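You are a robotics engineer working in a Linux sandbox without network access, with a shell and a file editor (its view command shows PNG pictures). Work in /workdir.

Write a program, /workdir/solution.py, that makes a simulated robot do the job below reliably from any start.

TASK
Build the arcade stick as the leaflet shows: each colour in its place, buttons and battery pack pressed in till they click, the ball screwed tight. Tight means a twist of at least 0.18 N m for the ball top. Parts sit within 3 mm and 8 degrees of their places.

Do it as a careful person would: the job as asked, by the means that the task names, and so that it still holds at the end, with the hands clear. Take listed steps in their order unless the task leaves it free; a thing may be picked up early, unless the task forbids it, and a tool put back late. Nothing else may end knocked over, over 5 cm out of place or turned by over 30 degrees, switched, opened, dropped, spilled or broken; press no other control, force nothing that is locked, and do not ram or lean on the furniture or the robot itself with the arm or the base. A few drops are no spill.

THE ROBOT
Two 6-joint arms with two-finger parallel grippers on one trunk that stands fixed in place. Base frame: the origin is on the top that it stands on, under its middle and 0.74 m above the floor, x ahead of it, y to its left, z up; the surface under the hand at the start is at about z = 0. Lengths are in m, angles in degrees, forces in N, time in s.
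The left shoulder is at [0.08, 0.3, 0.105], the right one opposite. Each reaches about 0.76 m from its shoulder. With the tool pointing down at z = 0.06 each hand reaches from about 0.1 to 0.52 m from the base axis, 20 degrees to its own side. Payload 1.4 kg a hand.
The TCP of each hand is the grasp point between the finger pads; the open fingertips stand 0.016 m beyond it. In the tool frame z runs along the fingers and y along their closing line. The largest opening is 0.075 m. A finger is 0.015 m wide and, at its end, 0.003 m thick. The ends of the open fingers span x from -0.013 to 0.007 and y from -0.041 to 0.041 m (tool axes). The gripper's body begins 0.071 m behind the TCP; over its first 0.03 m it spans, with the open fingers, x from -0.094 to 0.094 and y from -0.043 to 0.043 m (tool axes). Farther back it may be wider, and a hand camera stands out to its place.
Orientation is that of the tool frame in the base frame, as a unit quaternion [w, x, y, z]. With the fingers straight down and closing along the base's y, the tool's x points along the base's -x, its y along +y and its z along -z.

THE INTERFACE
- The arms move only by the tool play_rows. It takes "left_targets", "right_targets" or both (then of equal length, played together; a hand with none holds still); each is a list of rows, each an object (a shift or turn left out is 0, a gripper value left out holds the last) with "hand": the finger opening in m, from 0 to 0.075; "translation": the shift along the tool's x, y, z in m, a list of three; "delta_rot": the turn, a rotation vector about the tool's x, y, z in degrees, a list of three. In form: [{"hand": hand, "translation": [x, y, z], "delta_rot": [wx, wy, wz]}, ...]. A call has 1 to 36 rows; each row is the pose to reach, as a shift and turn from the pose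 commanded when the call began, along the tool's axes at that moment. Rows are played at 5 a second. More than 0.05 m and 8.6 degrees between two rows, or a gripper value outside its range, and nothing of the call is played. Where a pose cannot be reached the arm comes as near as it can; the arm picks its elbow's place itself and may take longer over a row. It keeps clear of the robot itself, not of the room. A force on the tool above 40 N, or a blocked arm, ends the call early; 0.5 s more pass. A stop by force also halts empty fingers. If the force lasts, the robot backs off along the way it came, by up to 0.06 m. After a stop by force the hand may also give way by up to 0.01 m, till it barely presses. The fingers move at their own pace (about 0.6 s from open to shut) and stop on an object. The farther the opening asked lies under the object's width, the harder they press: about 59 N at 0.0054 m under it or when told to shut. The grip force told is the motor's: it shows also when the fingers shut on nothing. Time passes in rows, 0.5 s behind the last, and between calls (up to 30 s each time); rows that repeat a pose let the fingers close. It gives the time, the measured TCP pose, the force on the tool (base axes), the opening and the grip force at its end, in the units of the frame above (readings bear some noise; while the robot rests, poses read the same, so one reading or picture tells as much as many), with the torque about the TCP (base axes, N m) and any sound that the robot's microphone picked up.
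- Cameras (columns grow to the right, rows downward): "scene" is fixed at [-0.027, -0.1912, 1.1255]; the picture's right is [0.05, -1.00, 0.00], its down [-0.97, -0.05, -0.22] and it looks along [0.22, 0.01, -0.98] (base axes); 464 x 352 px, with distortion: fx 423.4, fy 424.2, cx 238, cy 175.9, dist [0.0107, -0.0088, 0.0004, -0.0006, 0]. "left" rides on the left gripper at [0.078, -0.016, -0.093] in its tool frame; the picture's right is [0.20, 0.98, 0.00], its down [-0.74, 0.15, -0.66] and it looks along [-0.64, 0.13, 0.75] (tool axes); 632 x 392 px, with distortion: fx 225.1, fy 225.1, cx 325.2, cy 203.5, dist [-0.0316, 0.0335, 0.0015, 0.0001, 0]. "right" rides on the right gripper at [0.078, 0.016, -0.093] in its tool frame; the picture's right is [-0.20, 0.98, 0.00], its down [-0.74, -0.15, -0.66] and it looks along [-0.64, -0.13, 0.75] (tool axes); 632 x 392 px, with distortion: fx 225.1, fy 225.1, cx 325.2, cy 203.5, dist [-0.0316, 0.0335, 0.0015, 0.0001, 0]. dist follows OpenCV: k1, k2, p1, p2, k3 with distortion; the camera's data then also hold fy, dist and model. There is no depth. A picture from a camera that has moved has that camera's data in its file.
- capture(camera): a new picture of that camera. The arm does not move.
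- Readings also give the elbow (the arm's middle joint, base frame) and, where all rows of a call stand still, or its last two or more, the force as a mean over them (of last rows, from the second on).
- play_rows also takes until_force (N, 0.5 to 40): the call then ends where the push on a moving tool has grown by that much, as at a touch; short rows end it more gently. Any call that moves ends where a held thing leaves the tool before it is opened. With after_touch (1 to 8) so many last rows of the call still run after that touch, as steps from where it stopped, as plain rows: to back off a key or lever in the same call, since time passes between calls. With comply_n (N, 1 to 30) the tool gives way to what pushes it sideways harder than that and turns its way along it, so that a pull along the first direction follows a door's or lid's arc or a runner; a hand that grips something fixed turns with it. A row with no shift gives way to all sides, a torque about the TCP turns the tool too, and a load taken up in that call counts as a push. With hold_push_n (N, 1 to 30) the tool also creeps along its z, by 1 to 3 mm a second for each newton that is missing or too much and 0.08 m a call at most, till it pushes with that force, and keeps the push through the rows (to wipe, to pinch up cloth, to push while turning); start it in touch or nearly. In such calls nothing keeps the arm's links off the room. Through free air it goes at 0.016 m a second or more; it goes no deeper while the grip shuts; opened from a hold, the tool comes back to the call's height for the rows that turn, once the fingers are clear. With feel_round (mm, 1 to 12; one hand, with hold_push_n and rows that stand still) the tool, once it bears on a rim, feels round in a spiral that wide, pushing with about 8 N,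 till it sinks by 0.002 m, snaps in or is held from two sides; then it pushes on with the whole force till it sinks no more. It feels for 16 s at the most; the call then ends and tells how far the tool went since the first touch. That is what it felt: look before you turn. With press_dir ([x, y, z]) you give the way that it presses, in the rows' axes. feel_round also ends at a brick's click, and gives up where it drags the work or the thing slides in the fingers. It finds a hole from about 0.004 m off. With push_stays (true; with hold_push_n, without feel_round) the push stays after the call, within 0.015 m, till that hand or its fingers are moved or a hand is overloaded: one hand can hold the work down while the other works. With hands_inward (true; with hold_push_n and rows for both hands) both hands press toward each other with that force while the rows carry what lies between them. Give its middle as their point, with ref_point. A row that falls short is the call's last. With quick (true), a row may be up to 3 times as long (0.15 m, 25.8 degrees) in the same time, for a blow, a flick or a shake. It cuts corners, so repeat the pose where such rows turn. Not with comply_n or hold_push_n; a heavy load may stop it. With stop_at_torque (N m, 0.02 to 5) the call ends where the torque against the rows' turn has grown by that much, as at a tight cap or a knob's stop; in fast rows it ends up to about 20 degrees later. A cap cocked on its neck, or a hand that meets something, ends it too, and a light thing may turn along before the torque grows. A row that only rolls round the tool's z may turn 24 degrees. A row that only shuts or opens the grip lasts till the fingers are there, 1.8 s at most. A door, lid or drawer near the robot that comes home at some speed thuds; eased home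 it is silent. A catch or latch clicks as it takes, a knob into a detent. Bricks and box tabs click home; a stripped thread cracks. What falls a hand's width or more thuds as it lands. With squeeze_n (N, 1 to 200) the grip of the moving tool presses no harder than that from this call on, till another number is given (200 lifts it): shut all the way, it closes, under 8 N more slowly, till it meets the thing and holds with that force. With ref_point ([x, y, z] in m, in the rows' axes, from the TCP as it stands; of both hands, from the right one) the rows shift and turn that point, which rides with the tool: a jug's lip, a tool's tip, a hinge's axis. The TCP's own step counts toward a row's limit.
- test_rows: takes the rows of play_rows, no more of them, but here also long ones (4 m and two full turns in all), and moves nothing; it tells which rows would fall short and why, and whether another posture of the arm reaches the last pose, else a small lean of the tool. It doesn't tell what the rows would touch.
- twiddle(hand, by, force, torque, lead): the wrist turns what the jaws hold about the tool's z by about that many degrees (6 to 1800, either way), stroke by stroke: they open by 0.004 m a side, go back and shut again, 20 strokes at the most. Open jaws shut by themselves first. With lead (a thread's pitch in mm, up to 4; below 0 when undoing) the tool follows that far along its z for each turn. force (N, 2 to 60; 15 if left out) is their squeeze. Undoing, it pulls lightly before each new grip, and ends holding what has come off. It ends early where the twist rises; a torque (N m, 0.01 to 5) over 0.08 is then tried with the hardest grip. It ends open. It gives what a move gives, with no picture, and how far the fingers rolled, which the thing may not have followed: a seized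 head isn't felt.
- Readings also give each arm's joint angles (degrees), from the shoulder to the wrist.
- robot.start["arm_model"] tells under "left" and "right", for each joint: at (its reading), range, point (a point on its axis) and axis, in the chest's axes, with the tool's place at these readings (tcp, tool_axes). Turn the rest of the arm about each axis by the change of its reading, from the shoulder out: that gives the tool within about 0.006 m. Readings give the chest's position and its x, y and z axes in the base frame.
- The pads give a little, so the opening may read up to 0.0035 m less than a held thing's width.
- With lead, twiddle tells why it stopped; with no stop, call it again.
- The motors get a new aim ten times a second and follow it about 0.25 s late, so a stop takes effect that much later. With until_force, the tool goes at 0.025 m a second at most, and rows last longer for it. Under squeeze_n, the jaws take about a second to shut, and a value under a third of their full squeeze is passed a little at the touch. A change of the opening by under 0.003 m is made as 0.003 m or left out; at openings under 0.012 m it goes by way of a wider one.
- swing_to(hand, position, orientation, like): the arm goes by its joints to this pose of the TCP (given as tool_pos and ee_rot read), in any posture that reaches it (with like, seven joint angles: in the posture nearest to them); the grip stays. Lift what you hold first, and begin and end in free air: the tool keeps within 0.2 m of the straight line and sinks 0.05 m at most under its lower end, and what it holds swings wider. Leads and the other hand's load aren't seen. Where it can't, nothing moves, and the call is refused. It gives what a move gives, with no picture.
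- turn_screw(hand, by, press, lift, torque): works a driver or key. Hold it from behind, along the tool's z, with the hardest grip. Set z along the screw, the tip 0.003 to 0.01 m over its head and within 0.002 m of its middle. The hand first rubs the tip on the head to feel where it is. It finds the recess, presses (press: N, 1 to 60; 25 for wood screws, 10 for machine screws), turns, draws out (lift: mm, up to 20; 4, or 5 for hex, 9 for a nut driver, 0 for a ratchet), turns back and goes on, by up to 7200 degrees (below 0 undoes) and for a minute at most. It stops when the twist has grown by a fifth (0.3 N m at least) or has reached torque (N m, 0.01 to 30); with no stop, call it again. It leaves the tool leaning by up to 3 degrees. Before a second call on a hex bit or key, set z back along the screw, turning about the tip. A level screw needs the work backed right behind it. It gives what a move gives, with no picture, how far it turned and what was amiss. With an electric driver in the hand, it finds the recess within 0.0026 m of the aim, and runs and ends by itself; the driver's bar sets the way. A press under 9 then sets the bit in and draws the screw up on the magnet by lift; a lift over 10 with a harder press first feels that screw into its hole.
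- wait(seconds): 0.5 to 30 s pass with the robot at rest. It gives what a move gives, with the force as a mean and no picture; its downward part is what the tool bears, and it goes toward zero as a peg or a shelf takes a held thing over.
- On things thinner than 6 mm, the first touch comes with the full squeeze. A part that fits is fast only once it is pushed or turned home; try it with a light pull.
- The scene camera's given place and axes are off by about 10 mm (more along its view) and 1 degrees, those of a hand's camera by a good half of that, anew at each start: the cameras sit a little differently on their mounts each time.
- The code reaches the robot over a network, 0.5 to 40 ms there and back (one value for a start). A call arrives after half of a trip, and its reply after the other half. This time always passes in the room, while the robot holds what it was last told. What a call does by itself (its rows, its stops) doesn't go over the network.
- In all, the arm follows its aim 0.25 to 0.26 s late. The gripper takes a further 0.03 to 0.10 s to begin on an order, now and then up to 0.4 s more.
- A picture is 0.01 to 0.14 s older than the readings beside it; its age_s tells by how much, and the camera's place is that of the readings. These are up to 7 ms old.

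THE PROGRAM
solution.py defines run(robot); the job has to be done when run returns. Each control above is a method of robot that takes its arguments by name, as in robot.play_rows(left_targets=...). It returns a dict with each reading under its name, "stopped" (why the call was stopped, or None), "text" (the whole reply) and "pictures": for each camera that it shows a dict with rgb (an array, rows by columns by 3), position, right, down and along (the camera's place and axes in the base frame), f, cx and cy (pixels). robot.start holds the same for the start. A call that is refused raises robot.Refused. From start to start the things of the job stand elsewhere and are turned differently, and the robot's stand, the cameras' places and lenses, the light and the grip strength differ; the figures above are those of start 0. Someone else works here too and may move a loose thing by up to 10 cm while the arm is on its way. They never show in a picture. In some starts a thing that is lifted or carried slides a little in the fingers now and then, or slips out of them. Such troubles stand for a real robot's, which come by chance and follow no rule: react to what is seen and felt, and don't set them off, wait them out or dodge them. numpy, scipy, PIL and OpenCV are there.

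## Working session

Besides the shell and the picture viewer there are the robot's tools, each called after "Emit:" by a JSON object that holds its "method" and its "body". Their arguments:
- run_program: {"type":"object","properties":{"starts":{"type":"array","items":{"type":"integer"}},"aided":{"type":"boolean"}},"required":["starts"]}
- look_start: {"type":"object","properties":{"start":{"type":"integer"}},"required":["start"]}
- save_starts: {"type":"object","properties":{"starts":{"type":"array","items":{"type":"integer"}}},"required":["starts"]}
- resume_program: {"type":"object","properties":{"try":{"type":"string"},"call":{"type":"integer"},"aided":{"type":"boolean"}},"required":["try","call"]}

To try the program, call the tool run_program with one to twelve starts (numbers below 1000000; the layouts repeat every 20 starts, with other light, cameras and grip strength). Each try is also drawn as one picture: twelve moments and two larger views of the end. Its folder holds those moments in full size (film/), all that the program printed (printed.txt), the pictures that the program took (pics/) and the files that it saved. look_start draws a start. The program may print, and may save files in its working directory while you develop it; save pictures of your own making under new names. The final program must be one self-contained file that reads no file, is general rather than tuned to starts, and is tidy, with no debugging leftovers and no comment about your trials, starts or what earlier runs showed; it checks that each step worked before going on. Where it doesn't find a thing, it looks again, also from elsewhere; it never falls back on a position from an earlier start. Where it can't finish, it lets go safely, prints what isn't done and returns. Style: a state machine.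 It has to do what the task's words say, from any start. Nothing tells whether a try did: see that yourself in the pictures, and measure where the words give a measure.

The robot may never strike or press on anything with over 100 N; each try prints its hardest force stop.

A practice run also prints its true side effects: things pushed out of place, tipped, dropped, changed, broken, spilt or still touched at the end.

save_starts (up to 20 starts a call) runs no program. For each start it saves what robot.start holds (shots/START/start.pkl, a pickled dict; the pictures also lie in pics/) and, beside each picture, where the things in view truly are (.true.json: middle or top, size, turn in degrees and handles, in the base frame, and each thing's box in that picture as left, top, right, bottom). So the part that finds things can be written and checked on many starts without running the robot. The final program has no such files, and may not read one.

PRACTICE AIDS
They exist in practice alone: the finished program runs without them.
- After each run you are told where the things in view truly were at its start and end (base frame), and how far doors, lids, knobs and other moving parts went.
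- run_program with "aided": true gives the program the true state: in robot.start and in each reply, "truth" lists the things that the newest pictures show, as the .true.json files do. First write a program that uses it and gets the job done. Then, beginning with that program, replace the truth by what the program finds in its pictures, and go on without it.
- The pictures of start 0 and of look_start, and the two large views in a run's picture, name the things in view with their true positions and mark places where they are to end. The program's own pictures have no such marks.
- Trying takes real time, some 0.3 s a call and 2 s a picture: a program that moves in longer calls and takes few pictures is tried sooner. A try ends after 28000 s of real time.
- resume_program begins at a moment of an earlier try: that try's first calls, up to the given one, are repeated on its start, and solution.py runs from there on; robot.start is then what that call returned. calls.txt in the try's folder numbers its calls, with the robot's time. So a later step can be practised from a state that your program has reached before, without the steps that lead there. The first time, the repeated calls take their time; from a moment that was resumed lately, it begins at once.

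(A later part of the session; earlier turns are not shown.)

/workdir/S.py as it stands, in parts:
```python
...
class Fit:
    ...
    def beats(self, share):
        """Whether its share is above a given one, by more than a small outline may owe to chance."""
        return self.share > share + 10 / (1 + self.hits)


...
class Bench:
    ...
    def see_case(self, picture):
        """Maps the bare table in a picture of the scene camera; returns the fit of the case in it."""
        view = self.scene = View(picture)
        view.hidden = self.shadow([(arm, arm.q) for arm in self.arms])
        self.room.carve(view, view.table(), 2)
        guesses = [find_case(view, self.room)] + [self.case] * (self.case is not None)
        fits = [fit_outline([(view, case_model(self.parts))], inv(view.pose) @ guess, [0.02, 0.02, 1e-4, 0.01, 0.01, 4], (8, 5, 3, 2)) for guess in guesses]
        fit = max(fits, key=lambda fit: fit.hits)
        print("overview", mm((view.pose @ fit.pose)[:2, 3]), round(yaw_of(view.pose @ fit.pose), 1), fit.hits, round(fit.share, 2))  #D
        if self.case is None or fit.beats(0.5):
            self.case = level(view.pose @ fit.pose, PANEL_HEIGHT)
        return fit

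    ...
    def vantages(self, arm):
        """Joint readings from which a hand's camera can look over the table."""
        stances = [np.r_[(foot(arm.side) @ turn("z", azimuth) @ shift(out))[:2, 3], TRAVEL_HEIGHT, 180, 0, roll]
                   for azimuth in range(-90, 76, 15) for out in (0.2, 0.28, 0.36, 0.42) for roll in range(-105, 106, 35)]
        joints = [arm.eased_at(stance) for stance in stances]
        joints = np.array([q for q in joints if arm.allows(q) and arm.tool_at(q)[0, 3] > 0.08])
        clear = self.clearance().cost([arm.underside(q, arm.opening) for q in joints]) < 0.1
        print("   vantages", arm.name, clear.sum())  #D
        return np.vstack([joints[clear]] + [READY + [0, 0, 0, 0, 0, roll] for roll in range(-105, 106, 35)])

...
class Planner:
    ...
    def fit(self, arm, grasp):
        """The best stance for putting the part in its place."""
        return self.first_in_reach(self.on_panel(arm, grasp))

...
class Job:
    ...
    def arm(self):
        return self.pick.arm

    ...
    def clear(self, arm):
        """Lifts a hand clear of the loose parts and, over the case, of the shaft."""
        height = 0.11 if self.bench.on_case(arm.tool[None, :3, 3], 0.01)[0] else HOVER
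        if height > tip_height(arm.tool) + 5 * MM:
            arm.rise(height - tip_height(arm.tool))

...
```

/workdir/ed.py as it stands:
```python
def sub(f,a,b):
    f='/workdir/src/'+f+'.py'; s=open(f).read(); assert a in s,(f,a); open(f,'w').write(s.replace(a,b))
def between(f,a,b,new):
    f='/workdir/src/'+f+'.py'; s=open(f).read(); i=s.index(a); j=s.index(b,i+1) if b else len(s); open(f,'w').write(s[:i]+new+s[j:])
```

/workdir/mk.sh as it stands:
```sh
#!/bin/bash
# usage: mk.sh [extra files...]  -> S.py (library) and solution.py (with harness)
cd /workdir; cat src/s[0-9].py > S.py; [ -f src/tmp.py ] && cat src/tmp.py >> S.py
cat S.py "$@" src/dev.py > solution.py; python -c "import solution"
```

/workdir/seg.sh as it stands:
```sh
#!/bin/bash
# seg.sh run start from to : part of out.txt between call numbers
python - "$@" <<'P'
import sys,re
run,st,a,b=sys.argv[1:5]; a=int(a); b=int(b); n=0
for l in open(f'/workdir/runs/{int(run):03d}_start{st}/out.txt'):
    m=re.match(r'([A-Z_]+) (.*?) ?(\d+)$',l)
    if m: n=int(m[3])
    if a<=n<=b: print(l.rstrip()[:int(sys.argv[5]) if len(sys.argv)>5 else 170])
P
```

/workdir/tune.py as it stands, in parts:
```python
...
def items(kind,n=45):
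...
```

Emit:
{"method": "run_program", "body": {"starts": [79,204,228,235,19,9], "aided": true}}

```text
start 79: the program ran to its end; ended at 179 s after 86 calls; force stops 0; side effects: none; picture: runs/025_start79/film.png
truly, at the start (base frame, m): arcade stick case middle [0.277, -0.325, 0.044], turned -83.0 degrees; dust cover middle [0.322, -0.111, 0.004], turned -77.0 degrees; lever sleeve middle [0.308, -0.038, 0.011], turned -121.0 degrees; red arcade button middle [0.266, -0.528, 0.014], turned -85.0 degrees; yellow arcade button middle [0.08, -0.152, 0.014], turned -114.0 degrees; green arcade button middle [0.266, -0.644, 0.014], turned -112.0 degrees; blue arcade button middle [0.152, -0.123, 0.014], turned -95.0 degrees; orange arcade button middle [0.134, -0.634, 0.014], turned -70.0 degrees; white arcade button middle [0.239, -0.043, 0.014], turned -121.0 degrees; purple arcade button middle [0.238, -0.115, 0.014], turned -63.0 degrees; small black button middle [0.333, -0.548, 0.014], turned -100.0 degrees; small black button middle [0.334, -0.632, 0.014], turned -93.0 degrees; battery pack middle [0.419, -0.581, 0.016], turned -60.0 degrees; ball top middle [0.393, -0.077, 0.016], turned -121.0 degrees; leaflet middle [0.54, -0.248, 0.133], turned -93.0 degrees; folded white t-shirt middle [0.294, 0.12, 0.031], turned -89.0 degrees
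truly, at the end (base frame, m): arcade stick case middle [0.277, -0.325, 0.044], turned -83.0 degrees; dust cover middle [0.322, -0.111, 0.004], turned -77.0 degrees; lever sleeve middle [0.308, -0.038, 0.011], turned -121.0 degrees; red arcade button middle [0.266, -0.528, 0.014], turned -85.0 degrees; yellow arcade button middle [0.08, -0.152, 0.014], turned -114.0 degrees; green arcade button middle [0.266, -0.644, 0.014], turned -112.0 degrees; blue arcade button middle [0.152, -0.123, 0.014], turned -95.0 degrees; orange arcade button middle [0.134, -0.634, 0.014], turned -70.0 degrees; white arcade button middle [0.239, -0.043, 0.014], turned -121.0 degrees; purple arcade button middle [0.238, -0.115, 0.014], turned -63.0 degrees; pink arcade button middle [0.113, -0.424, 0.014], turned -86.0 degrees; small black button middle [0.333, -0.548, 0.014], turned -100.0 degrees; small black button middle [0.334, -0.632, 0.014], turned -93.0 degrees; battery pack middle [0.419, -0.581, 0.016], turned -60.0 degrees; ball top middle [0.393, -0.077, 0.016], turned -121.0 degrees; leaflet middle [0.54, -0.248, 0.133], turned -93.0 degrees
on, green button, blue button, orange button, white button, purple button, pink button, battery pack, select button, start button, dust cover, sleeve, ball top
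END calls 86 pics 26 real 157 sim 178.9

start 204: the program ran to its end; ended at 173 s after 82 calls; force stops 0; side effects: none; picture: runs/025_start204/film.png
truly, at the start (base frame, m): arcade stick case middle [0.228, -0.334, 0.044], turned -91.0 degrees; dust cover middle [0.361, -0.23, 0.004], turned -88.0 degrees; lever sleeve middle [0.219, -0.066, 0.011], turned -106.0 degrees; red arcade button middle [0.266, -0.53, 0.014], turned -72.0 degrees; yellow arcade button middle [0.067, -0.091, 0.014], turned -58.0 degrees; green arcade button middle [0.249, -0.602, 0.014], turned -89.0 degrees; blue arcade button middle [0.138, -0.109, 0.014], turned -105.0 degrees; orange arcade button middle [0.111, -0.586, 0.014], turned -97.0 degrees; white arcade button middle [0.203, -0.111, 0.014], turned -80.0 degrees; purple arcade button middle [0.266, -0.118, 0.014], turned -103.0 degrees; pink arcade button middle [0.185, -0.559, 0.014], turned -105.0 degrees; small black button middle [0.387, -0.547, 0.014], turned -84.0 degrees; small black button middle [0.365, -0.629, 0.014], turned -61.0 degrees; battery pack middle [0.372, -0.458, 0.016], turned -84.0 degrees; ball top middle [0.398, -0.071, 0.016], turned -96.0 degrees; folded white t-shirt middle [0.294, 0.12, 0.031], turned -89.0 degrees
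truly, at the end (base frame, m): arcade stick case middle [0.234, -0.305, 0.044], turned -91.0 degrees; dust cover middle [0.361, -0.23, 0.004], turned -88.0 degrees; lever sleeve middle [0.219, -0.066, 0.011], turned -106.0 degrees; red arcade button middle [0.266, -0.53, 0.014], turned -72.0 degrees; yellow arcade button middle [0.067, -0.091, 0.014], turned -58.0 degrees; green arcade button middle [0.249, -0.602, 0.014], turned -89.0 degrees; blue arcade button middle [0.138, -0.109, 0.014], turned -105.0 degrees; orange arcade button middle [0.111, -0.586, 0.014], turned -97.0 degrees; white arcade button middle [0.203, -0.111, 0.014], turned -80.0 degrees; purple arcade button middle [0.266, -0.118, 0.014], turned -103.0 degrees; pink arcade button middle [0.185, -0.559, 0.014], turned -105.0 degrees; small black button middle [0.387, -0.547, 0.014], turned -84.0 degrees; small black button middle [0.365, -0.629, 0.014], turned -61.0 degrees; battery pack middle [0.372, -0.458, 0.016], turned -84.0 degrees; ball top middle [0.398, -0.071, 0.016], turned -96.0 degrees; leaflet middle [0.523, -0.392, 0.133], turned -88.0 degrees
on, green button, blue button, orange button, white button, purple button, pink button, battery pack, select button, start button, dust cover, sleeve, ball top
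END calls 82 pics 25 real 148 sim 173.4

start 228: the program ran to its end; ended at 154 s after 73 calls; force stops 0; side effects: none; picture: runs/025_start228/film.png
truly, at the start (base frame, m): arcade stick case middle [0.226, -0.337, 0.044], turned -93.0 degrees; dust cover middle [0.358, -0.202, 0.004], turned -97.0 degrees; lever sleeve middle [0.306, -0.112, 0.011], turned -92.0 degrees; yellow arcade button middle [0.105, -0.098, 0.014], turned -54.0 degrees; green arcade button middle [0.252, -0.637, 0.014], turned -83.0 degrees; orange arcade button middle [0.068, -0.515, 0.014], turned -116.0 degrees; white arcade button middle [0.179, -0.081, 0.014], turned -100.0 degrees; purple arcade button middle [0.241, -0.08, 0.014], turned -77.0 degrees; pink arcade button middle [0.132, -0.555, 0.014], turned -84.0 degrees; small black button middle [0.373, -0.522, 0.014], turned -80.0 degrees; small black button middle [0.425, -0.509, 0.014], turned -82.0 degrees; battery pack middle [0.442, -0.579, 0.016], turned -85.0 degrees; ball top middle [0.382, -0.074, 0.016], turned -78.0 degrees; leaflet middle [0.537, -0.262, 0.133], turned -87.0 degrees; folded white t-shirt middle [0.294, 0.12, 0.031], turned -89.0 degrees; folded yellow t-shirt middle [0.286, 0.112, 0.01], turned -91.0 degrees
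truly, at the end (base frame, m): arcade stick case middle [0.226, -0.337, 0.044], turned -93.0 degrees; dust cover middle [0.358, -0.202, 0.004], turned -97.0 degrees; lever sleeve middle [0.306, -0.112, 0.011], turned -92.0 degrees; red arcade button middle [0.251, -0.546, 0.014], turned -89.0 degrees; yellow arcade button middle [0.105, -0.098, 0.014], turned -54.0 degrees; green arcade button middle [0.252, -0.637, 0.014], turned -83.0 degrees; blue arcade button middle [0.079, -0.163, 0.014], turned -105.0 degrees; orange arcade button middle [0.068, -0.515, 0.014], turned -116.0 degrees; white arcade button middle [0.179, -0.081, 0.014], turned -100.0 degrees; purple arcade button middle [0.241, -0.08, 0.014], turned -77.0 degrees; small black button middle [0.373, -0.522, 0.014], turned -80.0 degrees; small black button middle [0.425, -0.509, 0.014], turned -82.0 degrees; battery pack middle [0.442, -0.579, 0.016], turned -85.0 degrees; ball top middle [0.382, -0.074, 0.016], turned -78.0 degrees; folded white t-shirt middle [0.294, 0.12, 0.031], turned -89.0 degrees; folded yellow t-shirt middle [0.286, 0.112, 0.01], turned -91.0 degrees
on, green button, blue button, orange button, white button, purple button, pink button, battery pack, select button, start button, dust cover, sleeve, ball top
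END calls 73 pics 23 real 135 sim 153.6

start 235: the program ran to its end; ended at 162 s after 76 calls; force stops 0; side effects: none; picture: runs/025_start235/film.png
truly, at the start (base frame, m): arcade stick case middle [0.23, -0.236, 0.044], turned -92.0 degrees; dust cover middle [0.343, -0.04, 0.004], turned -88.0 degrees; lever sleeve middle [0.261, 0.069, 0.011], turned -83.0 degrees; red arcade button middle [0.363, -0.359, 0.014], turned -70.0 degrees; yellow arcade button middle [0.172, 0.038, 0.014], turned -126.0 degrees; green arcade button middle [0.266, -0.462, 0.014], turned -101.0 degrees; blue arcade button middle [0.068, -0.107, 0.014], turned -54.0 degrees; orange arcade button middle [0.108, -0.45, 0.014], turned -108.0 degrees; white arcade button middle [0.152, -0.027, 0.014], turned -70.0 degrees; purple arcade button middle [0.247, -0.006, 0.014], turned -72.0 degrees; pink arcade button middle [0.189, -0.439, 0.014], turned -86.0 degrees; small black button middle [0.32, -0.424, 0.014], turned -79.0 degrees; small black button middle [0.252, -0.542, 0.014], turned -109.0 degrees; battery pack middle [0.379, -0.5, 0.016], turned -76.0 degrees; ball top middle [0.373, 0.033, 0.016], turned -110.0 degrees; folded white t-shirt middle [0.294, 0.22, 0.031], turned -89.0 degrees
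truly, at the end (base frame, m): arcade stick case middle [0.23, -0.236, 0.044], turned -92.0 degrees; dust cover middle [0.343, -0.04, 0.004], turned -88.0 degrees; lever sleeve middle [0.261, 0.069, 0.011], turned -83.0 degrees; red arcade button middle [0.363, -0.359, 0.014], turned -70.0 degrees; yellow arcade button middle [0.172, 0.038, 0.014], turned -126.0 degrees; green arcade button middle [0.266, -0.462, 0.014], turned -101.0 degrees; blue arcade button middle [0.068, -0.107, 0.014], turned -54.0 degrees; orange arcade button middle [0.108, -0.45, 0.014], turned -108.0 degrees; white arcade button middle [0.152, -0.027, 0.014], turned -70.0 degrees; purple arcade button middle [0.247, -0.006, 0.014], turned -72.0 degrees; pink arcade button middle [0.189, -0.439, 0.014], turned -86.0 degrees; small black button middle [0.32, -0.424, 0.014], turned -79.0 degrees; small black button middle [0.252, -0.542, 0.014], turned -109.0 degrees; battery pack middle [0.379, -0.5, 0.016], turned -76.0 degrees; ball top middle [0.373, 0.033, 0.016], turned -110.0 degrees; folded white t-shirt middle [0.294, 0.22, 0.031], turned -89.0 degrees
on, green button, blue button, orange button, white button, purple button, pink button, battery pack, select button, start button, dust cover, sleeve, ball top
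END calls 76 pics 24 real 145 sim 162.1

start 19: the program ran to its end; ended at 184 s after 85 calls; force stops 0; side effects: none; picture: runs/025_start19/film.png
truly, at the start (base frame, m): arcade stick case middle [0.277, -0.325, 0.044], turned -83.0 degrees; dust cover middle [0.322, -0.111, 0.004], turned -77.0 degrees; lever sleeve middle [0.308, -0.038, 0.011], turned -121.0 degrees; red arcade button middle [0.266, -0.528, 0.014], turned -85.0 degrees; yellow arcade button middle [0.08, -0.152, 0.014], turned -114.0 degrees; blue arcade button middle [0.152, -0.123, 0.014], turned -95.0 degrees; orange arcade button middle [0.134, -0.634, 0.014], turned -70.0 degrees; white arcade button middle [0.239, -0.043, 0.014], turned -121.0 degrees; purple arcade button middle [0.238, -0.115, 0.014], turned -63.0 degrees; small black button middle [0.333, -0.548, 0.014], turned -100.0 degrees; small black button middle [0.334, -0.632, 0.014], turned -93.0 degrees; battery pack middle [0.419, -0.581, 0.016], turned -60.0 degrees; ball top middle [0.393, -0.077, 0.016], turned -121.0 degrees; leaflet middle [0.54, -0.248, 0.133], turned -93.0 degrees; folded white t-shirt middle [0.294, 0.12, 0.031], turned -89.0 degrees; folded yellow t-shirt middle [0.286, 0.112, 0.01], turned -91.0 degrees
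truly, at the end (base frame, m): arcade stick case middle [0.277, -0.325, 0.044], turned -83.0 degrees; dust cover middle [0.322, -0.111, 0.004], turned -77.0 degrees; lever sleeve middle [0.308, -0.038, 0.011], turned -121.0 degrees; red arcade button middle [0.266, -0.528, 0.014], turned -85.0 degrees; yellow arcade button middle [0.08, -0.152, 0.014], turned -114.0 degrees; green arcade button middle [0.266, -0.644, 0.014], turned -112.0 degrees; blue arcade button middle [0.152, -0.123, 0.014], turned -95.0 degrees; orange arcade button middle [0.134, -0.634, 0.014], turned -70.0 degrees; white arcade button middle [0.239, -0.043, 0.014], turned -121.0 degrees; purple arcade button middle [0.238, -0.115, 0.014], turned -63.0 degrees; pink arcade button middle [0.113, -0.424, 0.014], turned -86.0 degrees; small black button middle [0.333, -0.548, 0.014], turned -100.0 degrees; small black button middle [0.334, -0.632, 0.014], turned -93.0 degrees; battery pack middle [0.419, -0.581, 0.016], turned -60.0 degrees; ball top middle [0.393, -0.077, 0.016], turned -121.0 degrees
on, green button, blue button, orange button, white button, purple button, pink button, battery pack, select button, start button, dust cover, sleeve, ball top
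END calls 85 pics 26 real 164 sim 184.1

start 9: the program ran to its end; ended at 169 s after 78 calls; force stops 0; side effects: none; picture: runs/025_start9/film.png
truly, at the start (base frame, m): arcade stick case middle [0.21, -0.226, 0.044], turned -91.0 degrees; dust cover middle [0.409, -0.043, 0.004], turned -69.0 degrees; lever sleeve middle [0.352, -0.067, 0.011], turned -104.0 degrees; red arcade button middle [0.246, -0.445, 0.014], turned -68.0 degrees; yellow arcade button middle [0.174, 0.046, 0.014], turned -92.0 degrees; green arcade button middle [0.27, -0.542, 0.014], turned -93.0 degrees; blue arcade button middle [0.136, -0.012, 0.014], turned -87.0 degrees; orange arcade button middle [0.163, -0.498, 0.014], turned -101.0 degrees; white arcade button middle [0.245, 0.038, 0.014], turned -99.0 degrees; purple arcade button middle [0.214, -0.031, 0.014], turned -83.0 degrees; pink arcade button middle [0.101, -0.441, 0.014], turned -91.0 degrees; small black button middle [0.319, -0.434, 0.014], turned -88.0 degrees; small black button middle [0.354, -0.482, 0.014], turned -71.0 degrees; battery pack middle [0.371, -0.391, 0.016], turned -91.0 degrees; ball top middle [0.467, -0.002, 0.016], turned -86.0 degrees; leaflet middle [0.539, -0.301, 0.133], turned -95.0 degrees
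truly, at the end (base frame, m): arcade stick case middle [0.21, -0.226, 0.044], turned -91.0 degrees; dust cover middle [0.409, -0.043, 0.004], turned -69.0 degrees; lever sleeve middle [0.352, -0.067, 0.011], turned -104.0 degrees; red arcade button middle [0.246, -0.445, 0.014], turned -68.0 degrees; yellow arcade button middle [0.174, 0.046, 0.014], turned -92.0 degrees; green arcade button middle [0.27, -0.542, 0.014], turned -93.0 degrees; blue arcade button middle [0.136, -0.012, 0.014], turned -87.0 degrees; orange arcade button middle [0.163, -0.498, 0.014], turned -101.0 degrees; white arcade button middle [0.245, 0.038, 0.014], turned -99.0 degrees; purple arcade button middle [0.214, -0.031, 0.014], turned -83.0 degrees; pink arcade button middle [0.101, -0.441, 0.014], turned -91.0 degrees; small black button middle [0.319, -0.434, 0.014], turned -88.0 degrees; small black button middle [0.354, -0.482, 0.014], turned -71.0 degrees; battery pack middle [0.371, -0.391, 0.016], turned -91.0 degrees; ball top middle [0.467, -0.002, 0.016], turned -86.0 degrees; leaflet middle [0.539, -0.301, 0.133], turned -95.0 degrees
on, green button, blue button, orange button, white button, purple button, pink button, battery pack, select button, start button, dust cover, sleeve, ball top
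END calls 78 pics 24 real 139 sim 168.6
```

```bash
cd /workdir && for s in 79 204 228 235 19 9; do echo == $s; grep -v "^PREP\|^Not done\|^END" runs/025_start$s/out.txt | sed 's/   vantages /v/' | cut -c1-110 | tr '\n' '|' | sed 's/  */ /g'; echo; done
```

```text
== 79
overview [ 287.41 -359.23] -82.4 252 0.74|overview [ 287.4 -359.5] -82.4 261 0.73|elbow room [0.06, np.float64(0.3849999999999999)]|CALIBRATE 22|vright 6|vright 5|vright 21|vright 40|overview [ 287.45 -359.38] -82.4 264 0.75|cal right 6 [ 22.47 -39. -0.22] [-0.14 -0.11 0.31 2.46 -1.2 2.99]|vleft 23|vleft 37|vleft 37|vleft 54|overview [ 287.52 -359.63] -82.4 261 0.74|cal left 6 [ 12.32 -38.65 -2.26] [ 0.03 -0.03 0.2 1.36 0.78 -0.66]|SURVEY 75|vleft 125|vright 167|vleft 172|vright 173|vleft 172|vright 177|STOP 86|vleft 172|vright 240|FOUND [] 14 [179, 247]|
== 204
overview [ 176.88 -282.53] -1.2 40 0.31|overview [ 242.11 -310.73] -91.6 221 0.97|elbow room [np.float64(0.36), np.float64(0.36)]|CALIBRATE 22|vright 86|vright 89|vright 87|vright 93|overview [ 242.03 -310.6 ] -91.6 209 0.96|cal right 6 [-1.59 -6.48 0.79] [-0.19 -0.25 -0.3 -2.29 -0.21 0.45]|vleft 68|vleft 67|vleft 75|vleft 79|overview [ 242.04 -310.6 ] -91.6 210 0.97|cal left 6 [24.4 -7.92 -5.73] [-0.28 -0.26 0.44 3.34 -1.73 -2.07]|SURVEY 73|vleft 162|vright 205|vleft 162|vright 233|STOP 82|vleft 162|vright 240|FOUND [] 14 [169, 247]|
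== 228
overview [ 147.91 -285.41] -3.5 57 0.26|overview [ 207.13 -351.48] -92.4 213 0.95|elbow room [0.06, np.float64(0.37)]|CALIBRATE 21|vright 94|vright 110|vright 133|vright 152|overview [ 207.35 -351.5 ] -92.4 222 0.94|cal right 6 [ -3.26 -11.55 -0.99] [-0.35 0.39 0.3 3.32 0.31 -2.65]|vleft 47|vleft 49|vleft 129|vleft 141|overview [ 207.16 -351.51] -92.4 216 0.95|cal left 6 [ -7.48 -14.64 -2.27] [ 0.54 0.54 -0.05 3.4 1.44 2.53]|SURVEY 73|STOP 73|vleft 171|vright 239|FOUND [] 14 [178, 246]|
== 235
overview [ 250. -263.31] -91.0 194 0.53|overview [ 250.15 -263.46] -91.0 201 0.56|elbow room [0.06, np.float64(0.29999999999999993)]|CALIBRATE 21|vright 116|vright 137|vright 138|vright 139|overview [ 250.14 -262.7 ] -91.0 181 0.57|cal right 6 [ 33.26 -29.02 -0.34] [ 0.2 -0.19 0.38 2.61 -0.7 0.05]|vleft 34|vleft 47|vleft 47|vleft 47|overview [ 250.13 -262.77] -91.1 178 0.55|overview [ 250.13 -262.9 ] -91.1 177 0.56|cal left 6 [ 9.94 -31.13 0.27] [-0.71 0.61 0.01 0.23 1.15 0.52]|SURVEY 76|STOP 76|vleft 108|vright 174|FOUND [] 14 [115, 181]|
== 19
overview [ 276.11 -341.96] -82.5 274 0.86|overview [ 276.01 -342.23] -82.6 322 0.85|elbow room [0.06, np.float64(0.3849999999999999)]|CALIBRATE 22|vright 124|vright 118|vright 118|vright 118|overview [ 276.07 -342.25] -82.6 309 0.83|cal right 6 [ 11.56 -19.91 0.14] [-0.78 0. 0.31 2.54 -1.4 2.5 ]|vleft 31|vleft 35|vleft 36|vleft 42|overview [ 276.05 -342.27] -82.6 312 0.84|cal left 6 [ 4.1 -22.2 -4.64] [ 0.3 -0.44 0.24 1.7 0.79 -0.74]|SURVEY 73|vleft 87|vright 194|vleft 87|vright 211|vleft 87|vright 211|STOP 85|vleft 87|vright 221|FOUND [] 14 [94, 228]|
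== 9
overview [ 207.24 -225.49] -89.7 193 0.65|overview [ 207.34 -225.84] -89.8 210 0.63|elbow room [0.06, np.float64(0.265)]|CALIBRATE 21|vright 131|vright 146|vright 138|vright 136|overview [ 207.34 -226.02] -89.8 216 0.64|cal right 6 [-7.02 -4.53 0.71] [ 0.62 -0.35 -0.03 -1.2 -0.1 4.72]|vleft 40|vleft 40|vleft 40|vleft 42|overview [ 207.33 -226.09] -89.8 215 0.63|cal left 6 [-9.93 -2.83 -3.13] [-0.38 0.06 -0.19 0.28 -0.13 -1.77]|SURVEY 72|vleft 104|vright 181|STOP 78|vleft 104|vright 205|FOUND [] 14 [111, 212]|
```

```bash
cd /workdir && python - <<'EOF'
from ed import *
sub('s6','if self.case is None or fit.beats(0.5):','if self.case is None or fit.beats(0.4):')
sub('s6','''        print("   vantages", arm.name, clear.sum())  #D
''','')
EOF
./mk.sh src/x8.py && python -m pyflakes S.py 2>&1 | head
```

```text
python3.13: No module named pyflakes
```

Emit:
{"method": "run_program", "body": {"starts": [79,109,44,210], "aided": true}}

```text
start 79: the program ran to its end; ended at 2451 s after 1588 calls; force stops 1, the hardest at 44 N; side effects: none; picture: runs/026_start79/film.png
truly, at the start (base frame, m): arcade stick case middle [0.277, -0.325, 0.044], turned -83.0 degrees; dust cover middle [0.322, -0.111, 0.004], turned -77.0 degrees; lever sleeve middle [0.308, -0.038, 0.011], turned -121.0 degrees; red arcade button middle [0.266, -0.528, 0.014], turned -85.0 degrees; yellow arcade button middle [0.08, -0.152, 0.014], turned -114.0 degrees; green arcade button middle [0.266, -0.644, 0.014], turned -112.0 degrees; blue arcade button middle [0.152, -0.123, 0.014], turned -95.0 degrees; orange arcade button middle [0.134, -0.634, 0.014], turned -70.0 degrees; white arcade button middle [0.239, -0.043, 0.014], turned -121.0 degrees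; purple arcade button middle [0.238, -0.115, 0.014], turned -63.0 degrees; small black button middle [0.333, -0.548, 0.014], turned -100.0 degrees; small black button middle [0.334, -0.632, 0.014], turned -93.0 degrees; battery pack middle [0.419, -0.581, 0.016], turned -60.0 degrees; ball top middle [0.393, -0.077, 0.016], turned -121.0 degrees; leaflet middle [0.54, -0.248, 0.133], turned -93.0 degrees; folded white t-shirt middle [0.294, 0.12, 0.031], turned -89.0 degrees
truly, at the end (base frame, m): arcade stick case middle [0.277, -0.325, 0.044], turned -82.0 degrees; dust cover middle [0.243, -0.234, 0.05], turned -46.0 degrees; lever sleeve middle [0.242, -0.233, 0.065], turned -8.0 degrees; red arcade button middle [0.279, -0.312, 0.046], turned -11.0 degrees; yellow arcade button middle [0.295, -0.355, 0.046], turned -84.0 degrees; green arcade button middle [0.301, -0.398, 0.046], turned 39.0 degrees; blue arcade button middle [0.3, -0.443, 0.046], turned -49.0 degrees; orange arcade button middle [0.233, -0.318, 0.046], turned -22.0 degrees; white arcade button middle [0.249, -0.361, 0.046], turned -23.0 degrees; purple arcade button middle [0.255, -0.404, 0.046], turned -4.0 degrees; pink arcade button middle [0.228, -0.554, 0.014], turned -13.0 degrees; small black button middle [0.353, -0.424, 0.046], turned -44.0 degrees; small black button middle [0.347, -0.378, 0.046], turned -77.0 degrees; ball top middle [0.242, -0.234, 0.091], turned -147.0 degrees; leaflet middle [0.54, -0.248, 0.133], turned -93.0 degrees
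Not done: pink button, battery pack
END calls 1588 pics 223 real 1826 sim 2451.1

start 109: the program ran to its end; ended at 2891 s after 1833 calls; force stops 0; side effects: none; picture: runs/026_start109/film.png
truly, at the start (base frame, m): arcade stick case middle [0.21, -0.226, 0.044], turned -91.0 degrees; dust cover middle [0.409, -0.043, 0.004], turned -69.0 degrees; lever sleeve middle [0.352, -0.067, 0.011], turned -104.0 degrees; red arcade button middle [0.246, -0.445, 0.014], turned -68.0 degrees; yellow arcade button middle [0.174, 0.046, 0.014], turned -92.0 degrees; green arcade button middle [0.27, -0.542, 0.014], turned -93.0 degrees; blue arcade button middle [0.136, -0.012, 0.014], turned -87.0 degrees; white arcade button middle [0.245, 0.038, 0.014], turned -99.0 degrees; purple arcade button middle [0.214, -0.031, 0.014], turned -83.0 degrees; small black button middle [0.319, -0.434, 0.014], turned -88.0 degrees; small black button middle [0.354, -0.482, 0.014], turned -71.0 degrees; battery pack middle [0.371, -0.391, 0.016], turned -91.0 degrees; ball top middle [0.467, -0.002, 0.016], turned -86.0 degrees; leaflet middle [0.539, -0.301, 0.133], turned -95.0 degrees; folded white t-shirt middle [0.294, 0.22, 0.031], turned -89.0 degrees; folded yellow t-shirt middle [0.286, 0.212, 0.01], turned -91.0 degrees
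truly, at the end (base frame, m): arcade stick case middle [0.21, -0.226, 0.044], turned -91.0 degrees; dust cover middle [0.23, -0.142, 0.05], turned -11.0 degrees; lever sleeve middle [0.352, -0.067, 0.011], turned -104.0 degrees; red arcade button middle [0.214, -0.214, 0.046], turned 99.0 degrees; yellow arcade button middle [0.224, -0.258, 0.046], turned -64.0 degrees; green arcade button middle [0.223, -0.302, 0.046], turned -81.0 degrees; blue arcade button middle [0.217, -0.346, 0.046], turned 31.0 degrees; orange arcade button middle [0.168, -0.213, 0.046], turned -80.0 degrees; white arcade button middle [0.177, -0.255, 0.05], turned 173.0 degrees; purple arcade button middle [0.17, -0.011, 0.014], turned -131.0 degrees; pink arcade button middle [0.171, -0.345, 0.046], turned -12.0 degrees; small black button middle [0.273, -0.288, 0.046], turned -12.0 degrees; small black button middle [0.272, -0.335, 0.046], turned 177.0 degrees; battery pack middle [0.267, -0.152, 0.042], turned -91.0 degrees; ball top middle [0.467, -0.002, 0.016], turned -86.0 degrees; leaflet middle [0.548, -0.301, 0.133], turned -94.0 degrees
Not done: white button, purple button, dust cover, sleeve, ball top
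END calls 1833 pics 309 real 2144 sim 2890.5

start 44: the program ran to its end; ended at 2808 s after 1570 calls; force stops 0; side effects: none; picture: runs/026_start44/film.png
truly, at the start (base frame, m): arcade stick case middle [0.228, -0.334, 0.044], turned -91.0 degrees; dust cover middle [0.361, -0.23, 0.004], turned -88.0 degrees; lever sleeve middle [0.219, -0.066, 0.011], turned -106.0 degrees; red arcade button middle [0.266, -0.53, 0.014], turned -72.0 degrees; yellow arcade button middle [0.067, -0.091, 0.014], turned -58.0 degrees; green arcade button middle [0.249, -0.602, 0.014], turned -89.0 degrees; blue arcade button middle [0.138, -0.109, 0.014], turned -105.0 degrees; orange arcade button middle [0.111, -0.586, 0.014], turned -97.0 degrees; white arcade button middle [0.203, -0.111, 0.014], turned -80.0 degrees; purple arcade button middle [0.266, -0.118, 0.014], turned -103.0 degrees; pink arcade button middle [0.185, -0.559, 0.014], turned -105.0 degrees; small black button middle [0.387, -0.547, 0.014], turned -84.0 degrees; small black button middle [0.365, -0.629, 0.014], turned -61.0 degrees; battery pack middle [0.372, -0.458, 0.016], turned -84.0 degrees; ball top middle [0.398, -0.071, 0.016], turned -96.0 degrees; folded white t-shirt middle [0.294, 0.12, 0.031], turned -89.0 degrees
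truly, at the end (base frame, m): arcade stick case middle [0.228, -0.334, 0.044], turned -91.0 degrees; dust cover middle [0.208, -0.239, 0.05], turned -69.0 degrees; lever sleeve middle [0.208, -0.239, 0.065], turned -178.0 degrees; red arcade button middle [0.233, -0.323, 0.047], turned 66.0 degrees; yellow arcade button middle [0.242, -0.367, 0.046], turned -28.0 degrees; green arcade button middle [0.241, -0.411, 0.046], turned 159.0 degrees; blue arcade button middle [0.234, -0.455, 0.046], turned 168.0 degrees; orange arcade button middle [0.186, -0.322, 0.046], turned 163.0 degrees; white arcade button middle [0.196, -0.366, 0.046], turned -64.0 degrees; purple arcade button middle [0.195, -0.41, 0.046], turned 151.0 degrees; pink arcade button middle [0.188, -0.454, 0.046], turned 70.0 degrees; small black button middle [0.62, 0.112, 0.014], turned 81.0 degrees; small black button middle [0.29, -0.398, 0.046], turned -93.0 degrees; battery pack middle [0.286, -0.26, 0.042], turned -91.0 degrees; ball top middle [0.208, -0.239, 0.091], turned 100.0 degrees; leaflet middle [0.523, -0.392, 0.133], turned -88.0 degrees
Not done: start button
END calls 1570 pics 278 real 2078 sim 2808.0

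start 210: the program ran to its end; ended at 2709 s after 1536 calls; force stops 0; side effects: none; picture: runs/026_start210/film.png
truly, at the start (base frame, m): arcade stick case middle [0.263, -0.042, 0.044], turned -87.0 degrees; dust cover middle [0.315, 0.162, 0.004], turned -71.0 degrees; lever sleeve middle [0.321, 0.269, 0.011], turned -81.0 degrees; red arcade button middle [0.245, -0.243, 0.014], turned -92.0 degrees; yellow arcade button middle [0.099, 0.126, 0.014], turned -113.0 degrees; green arcade button middle [0.241, -0.299, 0.014], turned -98.0 degrees; blue arcade button middle [0.182, 0.209, 0.014], turned -117.0 degrees; orange arcade button middle [0.118, -0.171, 0.014], turned -61.0 degrees; white arcade button middle [0.372, 0.247, 0.014], turned -76.0 degrees; purple arcade button middle [0.256, 0.216, 0.014], turned -84.0 degrees; pink arcade button middle [0.177, -0.242, 0.014], turned -95.0 degrees; small black button middle [0.353, -0.241, 0.014], turned -106.0 degrees; small black button middle [0.315, -0.34, 0.014], turned -70.0 degrees; battery pack middle [0.386, -0.316, 0.016], turned -105.0 degrees; ball top middle [0.393, 0.186, 0.016], turned -113.0 degrees; folded white t-shirt middle [0.294, 0.42, 0.031], turned -89.0 degrees
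truly, at the end (base frame, m): arcade stick case middle [0.26, -0.044, 0.044], turned -88.0 degrees; dust cover middle [0.235, 0.05, 0.05], turned -142.0 degrees; lever sleeve middle [0.235, 0.051, 0.065], turned -104.0 degrees; red arcade button middle [0.264, -0.031, 0.046], turned 53.0 degrees; yellow arcade button middle [0.276, -0.075, 0.047], turned -2.0 degrees; green arcade button middle [0.277, -0.119, 0.046], turned -55.0 degrees; blue arcade button middle [0.273, -0.163, 0.046], turned -97.0 degrees; orange arcade button middle [0.218, -0.033, 0.046], turned 126.0 degrees; purple arcade button middle [0.231, -0.121, 0.046], turned 104.0 degrees; pink arcade button middle [0.227, -0.165, 0.046], turned 71.0 degrees; small black button middle [0.327, -0.149, 0.046], turned 160.0 degrees; small black button middle [0.326, -0.103, 0.046], turned -16.0 degrees; battery pack middle [0.313, 0.034, 0.042], turned 92.0 degrees; ball top middle [0.235, 0.051, 0.091], turned -170.0 degrees; folded white t-shirt middle [0.294, 0.42, 0.031], turned -89.0 degrees; folded yellow t-shirt middle [0.286, 0.412, 0.01], turned -91.0 degrees
Not done: yellow button, white button
END calls 1536 pics 261 real 1979 sim 2708.7
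```

```bash
cd /workdir && cat > drops.py <<'EOF'
import sys,glob,re,itertools
run=int(sys.argv[1])
for d in sorted(glob.glob(f'runs/{run:03d}_start*'),key=lambda d:int(d.split('start')[-1])):
    if len(sys.argv)>2 and d.split('start')[-1] not in sys.argv[2:]: continue
    print('==',d); part='';n='';ev={}
    for l in open(d+'/out.txt'):
        m=re.match(r'([A-Z_]+) (.*?) ?(\d+)$',l)
        if m:
            n=m[3]
            if m[1]=='THINK': part=m[2]; ev.setdefault(part,['@'+n])
            if m[1] in('INSPECT','SALVAGE','RECLAIM','SEARCH','GIVE_UP','RELEASE'): ev[part].append(m[1][:4])
        if l.startswith('@@'): ev[part].append('['+l.split()[-1]+']')
        if l.startswith('!!') and 'purpose' not in l and 'dropped' not in l: ev[part].append(l[10:].strip()[:22].replace('set down for a new gra','sd'))
        if l.startswith('  plan') and 'tumble 0' not in l: ev[part].append('t'+l.split()[4])
        elif l.startswith('Trace'): ev[part].append('TRACEBACK')
    for p,e in ev.items(): print(' ',p.replace(' button',''),', '.join(k+(f' x{n}' if (n:=len(list(g)))>1 else '') for k,g in itertools.groupby(e)))
EOF
python drops.py 26
```

```text
== runs/026_start44
  red @79, [D]
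  yellow @117, [B], SEAR, t80, sd
  green @205, [A], SEAR
  blue @260, [E]
  orange @291, [B], SEAR, t180, it lies otherwise, t80, sd
  white @383, [B], SEAR, t80, sd, SEAR
  purple @477, [A], SEAR, t180, sd, SEAR, t80, gone from between the , t80, sd, t80, sd, t180, sd, SEAR, t80, sd, t80, it lies otherwise, t180, it lies otherwise, t80, sd, t80, sd
  pink @826, [B], SEAR, t80, sd
  battery pack @933, [D], it has pivoted in the , sd
  select @1010, [C], INSP, SALV, missed on the panel, INSP, SALV, stopped in row 20 (rig, SEAR
  start @1109, SEAR, not found, INSP, SEAR, not found, INSP, SEAR, not found, INSP, SEAR, not found, GIVE
  dust cover @1353, [D], RECL
  sleeve @1391, [B], SEAR
  ball top @1444, [D]
== runs/026_start79
  red @84, [E]
  yellow @115, [C], INSP, SALV, sd
  green @194, [D], stopped in row 7 (righ, SEAR
  blue @261, [C], INSP, SALV, sd
  orange @342, [C], INSP, SALV, sd
  white @427, [B], SEAR, sd, SEAR
  purple @524, [B], SEAR
  pink @589, [B], SEAR, t80, sd, t80, sd, t80, stopped in row 13 (lef, t80, sd, SEAR, t80, it lies otherwise, t80, it lies otherwise, no way to take it, it lies otherwise, no way to take it, it has pivoted in the , sd, SEAR, t80, it lies otherwise, t180, it lies otherwise, t80, it lies otherwise, t80, sd, GIVE
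  battery pack @1023, [C], INSP, SALV, sd, t180, the fingers met someth, t180, no clear way x13, GIVE, no clear way, GIVE, RELE
  select @1184, [D]
  start @1220, [C], INSP, SALV, sd
  dust cover @1303, [B], SEAR
  sleeve @1355, [B], SEAR, it does not go in
  ball top @1419, [D], it does not go in x3, sd
== runs/026_start109
  red @76, [A], SEAR, t80, sd
  yellow @164, [A], SEAR, t180, it lies otherwise, t80, it lies otherwise, t80, not made out, SEAR, t180, it lies otherwise, t80, sd, t80, sd, t80, sd, t80, sd
  green @405, [C], INSP, SALV, sd
  blue @488, [B], SEAR, t180, sd, SEAR, t80, sd, t80, sd
  orange @687, [E]
  white @719, [B], SEAR, t80, it lies otherwise, t80, it lies otherwise, t80, it lies otherwise, t80, it lies otherwise, t80, it lies otherwise, t80, it lies otherwise, t80, sd, t180, gone from between the , no click x7, GIVE
  purple @952, sd x17, GIVE
  pink @1376, sd, [D]
  battery pack @1431, [B], SEAR, t180, it lies otherwise
  select @1500, [D]
  start @1534, [B], SEAR, t80, it lies otherwise, t80, sd
  dust cover @1627, [C], INSP, SALV, not seen on the panel, INSP, SALV, not seen on the panel, INSP, SALV, not seen on the panel, INSP, SALV, not seen on the panel, INSP, SALV, not seen on the panel, INSP, SALV, not seen on the panel, INSP, SEAR, not found, INSP, SALV, not seen on the panel, INSP, SALV, not seen on the panel, INSP, SALV, not seen on the panel, INSP, SALV, not seen on the panel, GIVE
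== runs/026_start210
  red @72, [D]
  yellow @111, [D], stopped in row 2 (righ, SEAR, not found, INSP, SEAR, not found, INSP, SEAR, not found, GIVE
  green @354, [B], SEAR
  blue @414, [D]
  orange @452, no clear way x4, [B], SEAR
  white @520, [E], not in its hole, INSP, SALV, not seen on the panel, INSP, SALV, not seen on the panel, INSP, SALV, not seen on the panel, INSP, SALV, not seen on the panel, INSP, SALV, not seen on the panel, INSP, SALV, not seen on the panel, INSP, SALV, not seen on the panel, INSP, SALV, not seen on the panel, INSP, SALV, not seen on the panel, INSP, SALV, not seen on the panel, INSP, SALV, not seen on the panel, INSP, SALV, sd, not where it was, t80, sd, GIVE
  purple @748, [E], not in its hole, INSP, SALV, sd, t80, sd
  pink @909, [A], SEAR, t180, gone from between the , it lies otherwise, t180, sd, t80, no clear way, sd, t80, sd
  battery pack @1081, [B], SEAR
  select @1150, [A], SEAR
  start @1212, t80, it lies otherwise, [B], SEAR, t80, sd, t80, sd
  dust cover @1339, not where it was, [D], RECL
  sleeve @1382, [D], RECL
  ball top @1419, [D]
```

```bash
cd /workdir && ./seg.sh 26 210 125 150 200 | grep -v "locate\|   case" ; echo; ./seg.sh 26 109 952 1040 200 | grep "plan\|rest\|FAILED"; echo; ./seg.sh 26 79 1100 1150 220 | grep -v "locate\|   case\|^battery" | head -40
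```

```text
BRING  125
@@ DROP yellow button D
   held [ 1.76 -0.25  0.41 -0.01  0.31 -0.  ] 98 0.92
   held [-0.18 -0.13  0.22 -0.02  0.14 -0.  ] 99 0.94
   align [ 0.44 -0.05  0.82  0.1  -0.03 -0.1 ] 133
yellow button: let go on purpose
!! FAILED let go on purpose
RECOVER  135
LOST  135
   [136 play_rows] heard: snap / stopped in row 2 (right hand): the held thing left the tool; the commanded pose is now the measured one
yellow button: stopped in row 2 (right hand): the held thing left the tool; the commanded pose is now the measured one
!! FAILED stopped in row 2 (right hand): the held thing left the tool; the commanded pose is now the measured one
RECOVER  137
CHOOSE  138
THINK yellow button 138
SEARCH  138
overview [261.03 -41.05] -86.1 329 0.85
yellow button: not found
!! FAILED not found

  plan right False tumble 0 tilt 0 lean 0 cost 0.8 yaw 110 [ 65.  20. 107.  55.  90. -49.] [241.8  -71.65]
  rest (np.float64(0.0), array([200., -50.]), 'tilt -0', array([67., 20., 94., 68., 90.,  3.]))
!! FAILED set down for a new grasp
  plan right False tumble 0 tilt 0 lean 0 cost 0.0 yaw 60 [ 68.  23. 102.  56.  90.   3.] [199.69 -49.42]
  rest (np.float64(0.0), array([200., -50.]), 'tilt -0', array([67., 20., 94., 68., 90.,  3.]))
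!! FAILED set down for a new grasp
  plan right False tumble 0 tilt 0 lean 0 cost 0.0 yaw 60 [ 68.  23. 103.  56.  90.   3.] [199.   -50.63]
  rest (np.float64(0.0), array([200., -50.]), 'tilt 0', array([67., 20., 95., 67., 90.,  3.]))
!! FAILED set down for a new grasp
  plan right False tumble 0 tilt 0 lean 0 cost 0.0 yaw 60 [ 68.  23. 103.  56.  90.   3.] [199.37 -50.  ]

TAKE  1101
   take [-0.22  1.61 -0.42  1.33 -0.06  2.9 ]
   opening 62.5
SET_DOWN  1114
  rest (np.float64(1.5), array([200., -50.]), 'tilt 42', array([ 39.,   1., 134.,  35.,  50.,  99.]))
!! FAILED no clear way
RECOVER  1117
SET_DOWN  1117
  rest (np.float64(5.9), array([220., -70.]), 'tilt 42', array([ 87.,  34.,  91.,  80., 123., -48.]))
!! FAILED no clear way
RECOVER  1122
SET_DOWN  1122
  rest (np.float64(4.0), array([ 100., -650.]), 'tilt 42', array([-58.,  17., 115.,  56., 132., -77.]))
!! FAILED no clear way
RECOVER  1127
SET_DOWN  1127
  rest (np.float64(0.6), array([140., -50.]), 'tilt 42', array([ 50.,  20., 111.,  63.,  52.,  60.]))
!! FAILED no clear way
RECOVER  1129
SET_DOWN  1129
  rest (np.float64(3.8), array([140., -50.]), 'tilt 42', array([ 48.,   5., 129.,  45.,  49.,  84.]))
!! FAILED no clear way
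RECOVER  1134
SET_DOWN  1134
  rest (np.float64(7.6), array([140., -50.]), 'tilt 42', array([ 50., -11., 145.,  27.,  52., 112.]))
!! FAILED no clear way
RECOVER  1139
SET_DOWN  1139
  rest (np.float64(1.7), array([180., -30.]), 'tilt 42', array([47., 29., 99., 69., 53., 57.]))
!! FAILED no clear way
RECOVER  1142
SET_DOWN  1142
  rest (np.float64(7.9), array([ 140., -630.]), 'tilt 42', array([-104.,   31.,   96.,   77.,   57.,   45.]))
!! FAILED no clear way
RECOVER  1147
SET_DOWN  1147
  rest (np.float64(4.1), array([180., -70.]), 'tilt 42', array([ 39.,  11., 123.,  54.,  50.,  72.]))
!! FAILED no clear way
```

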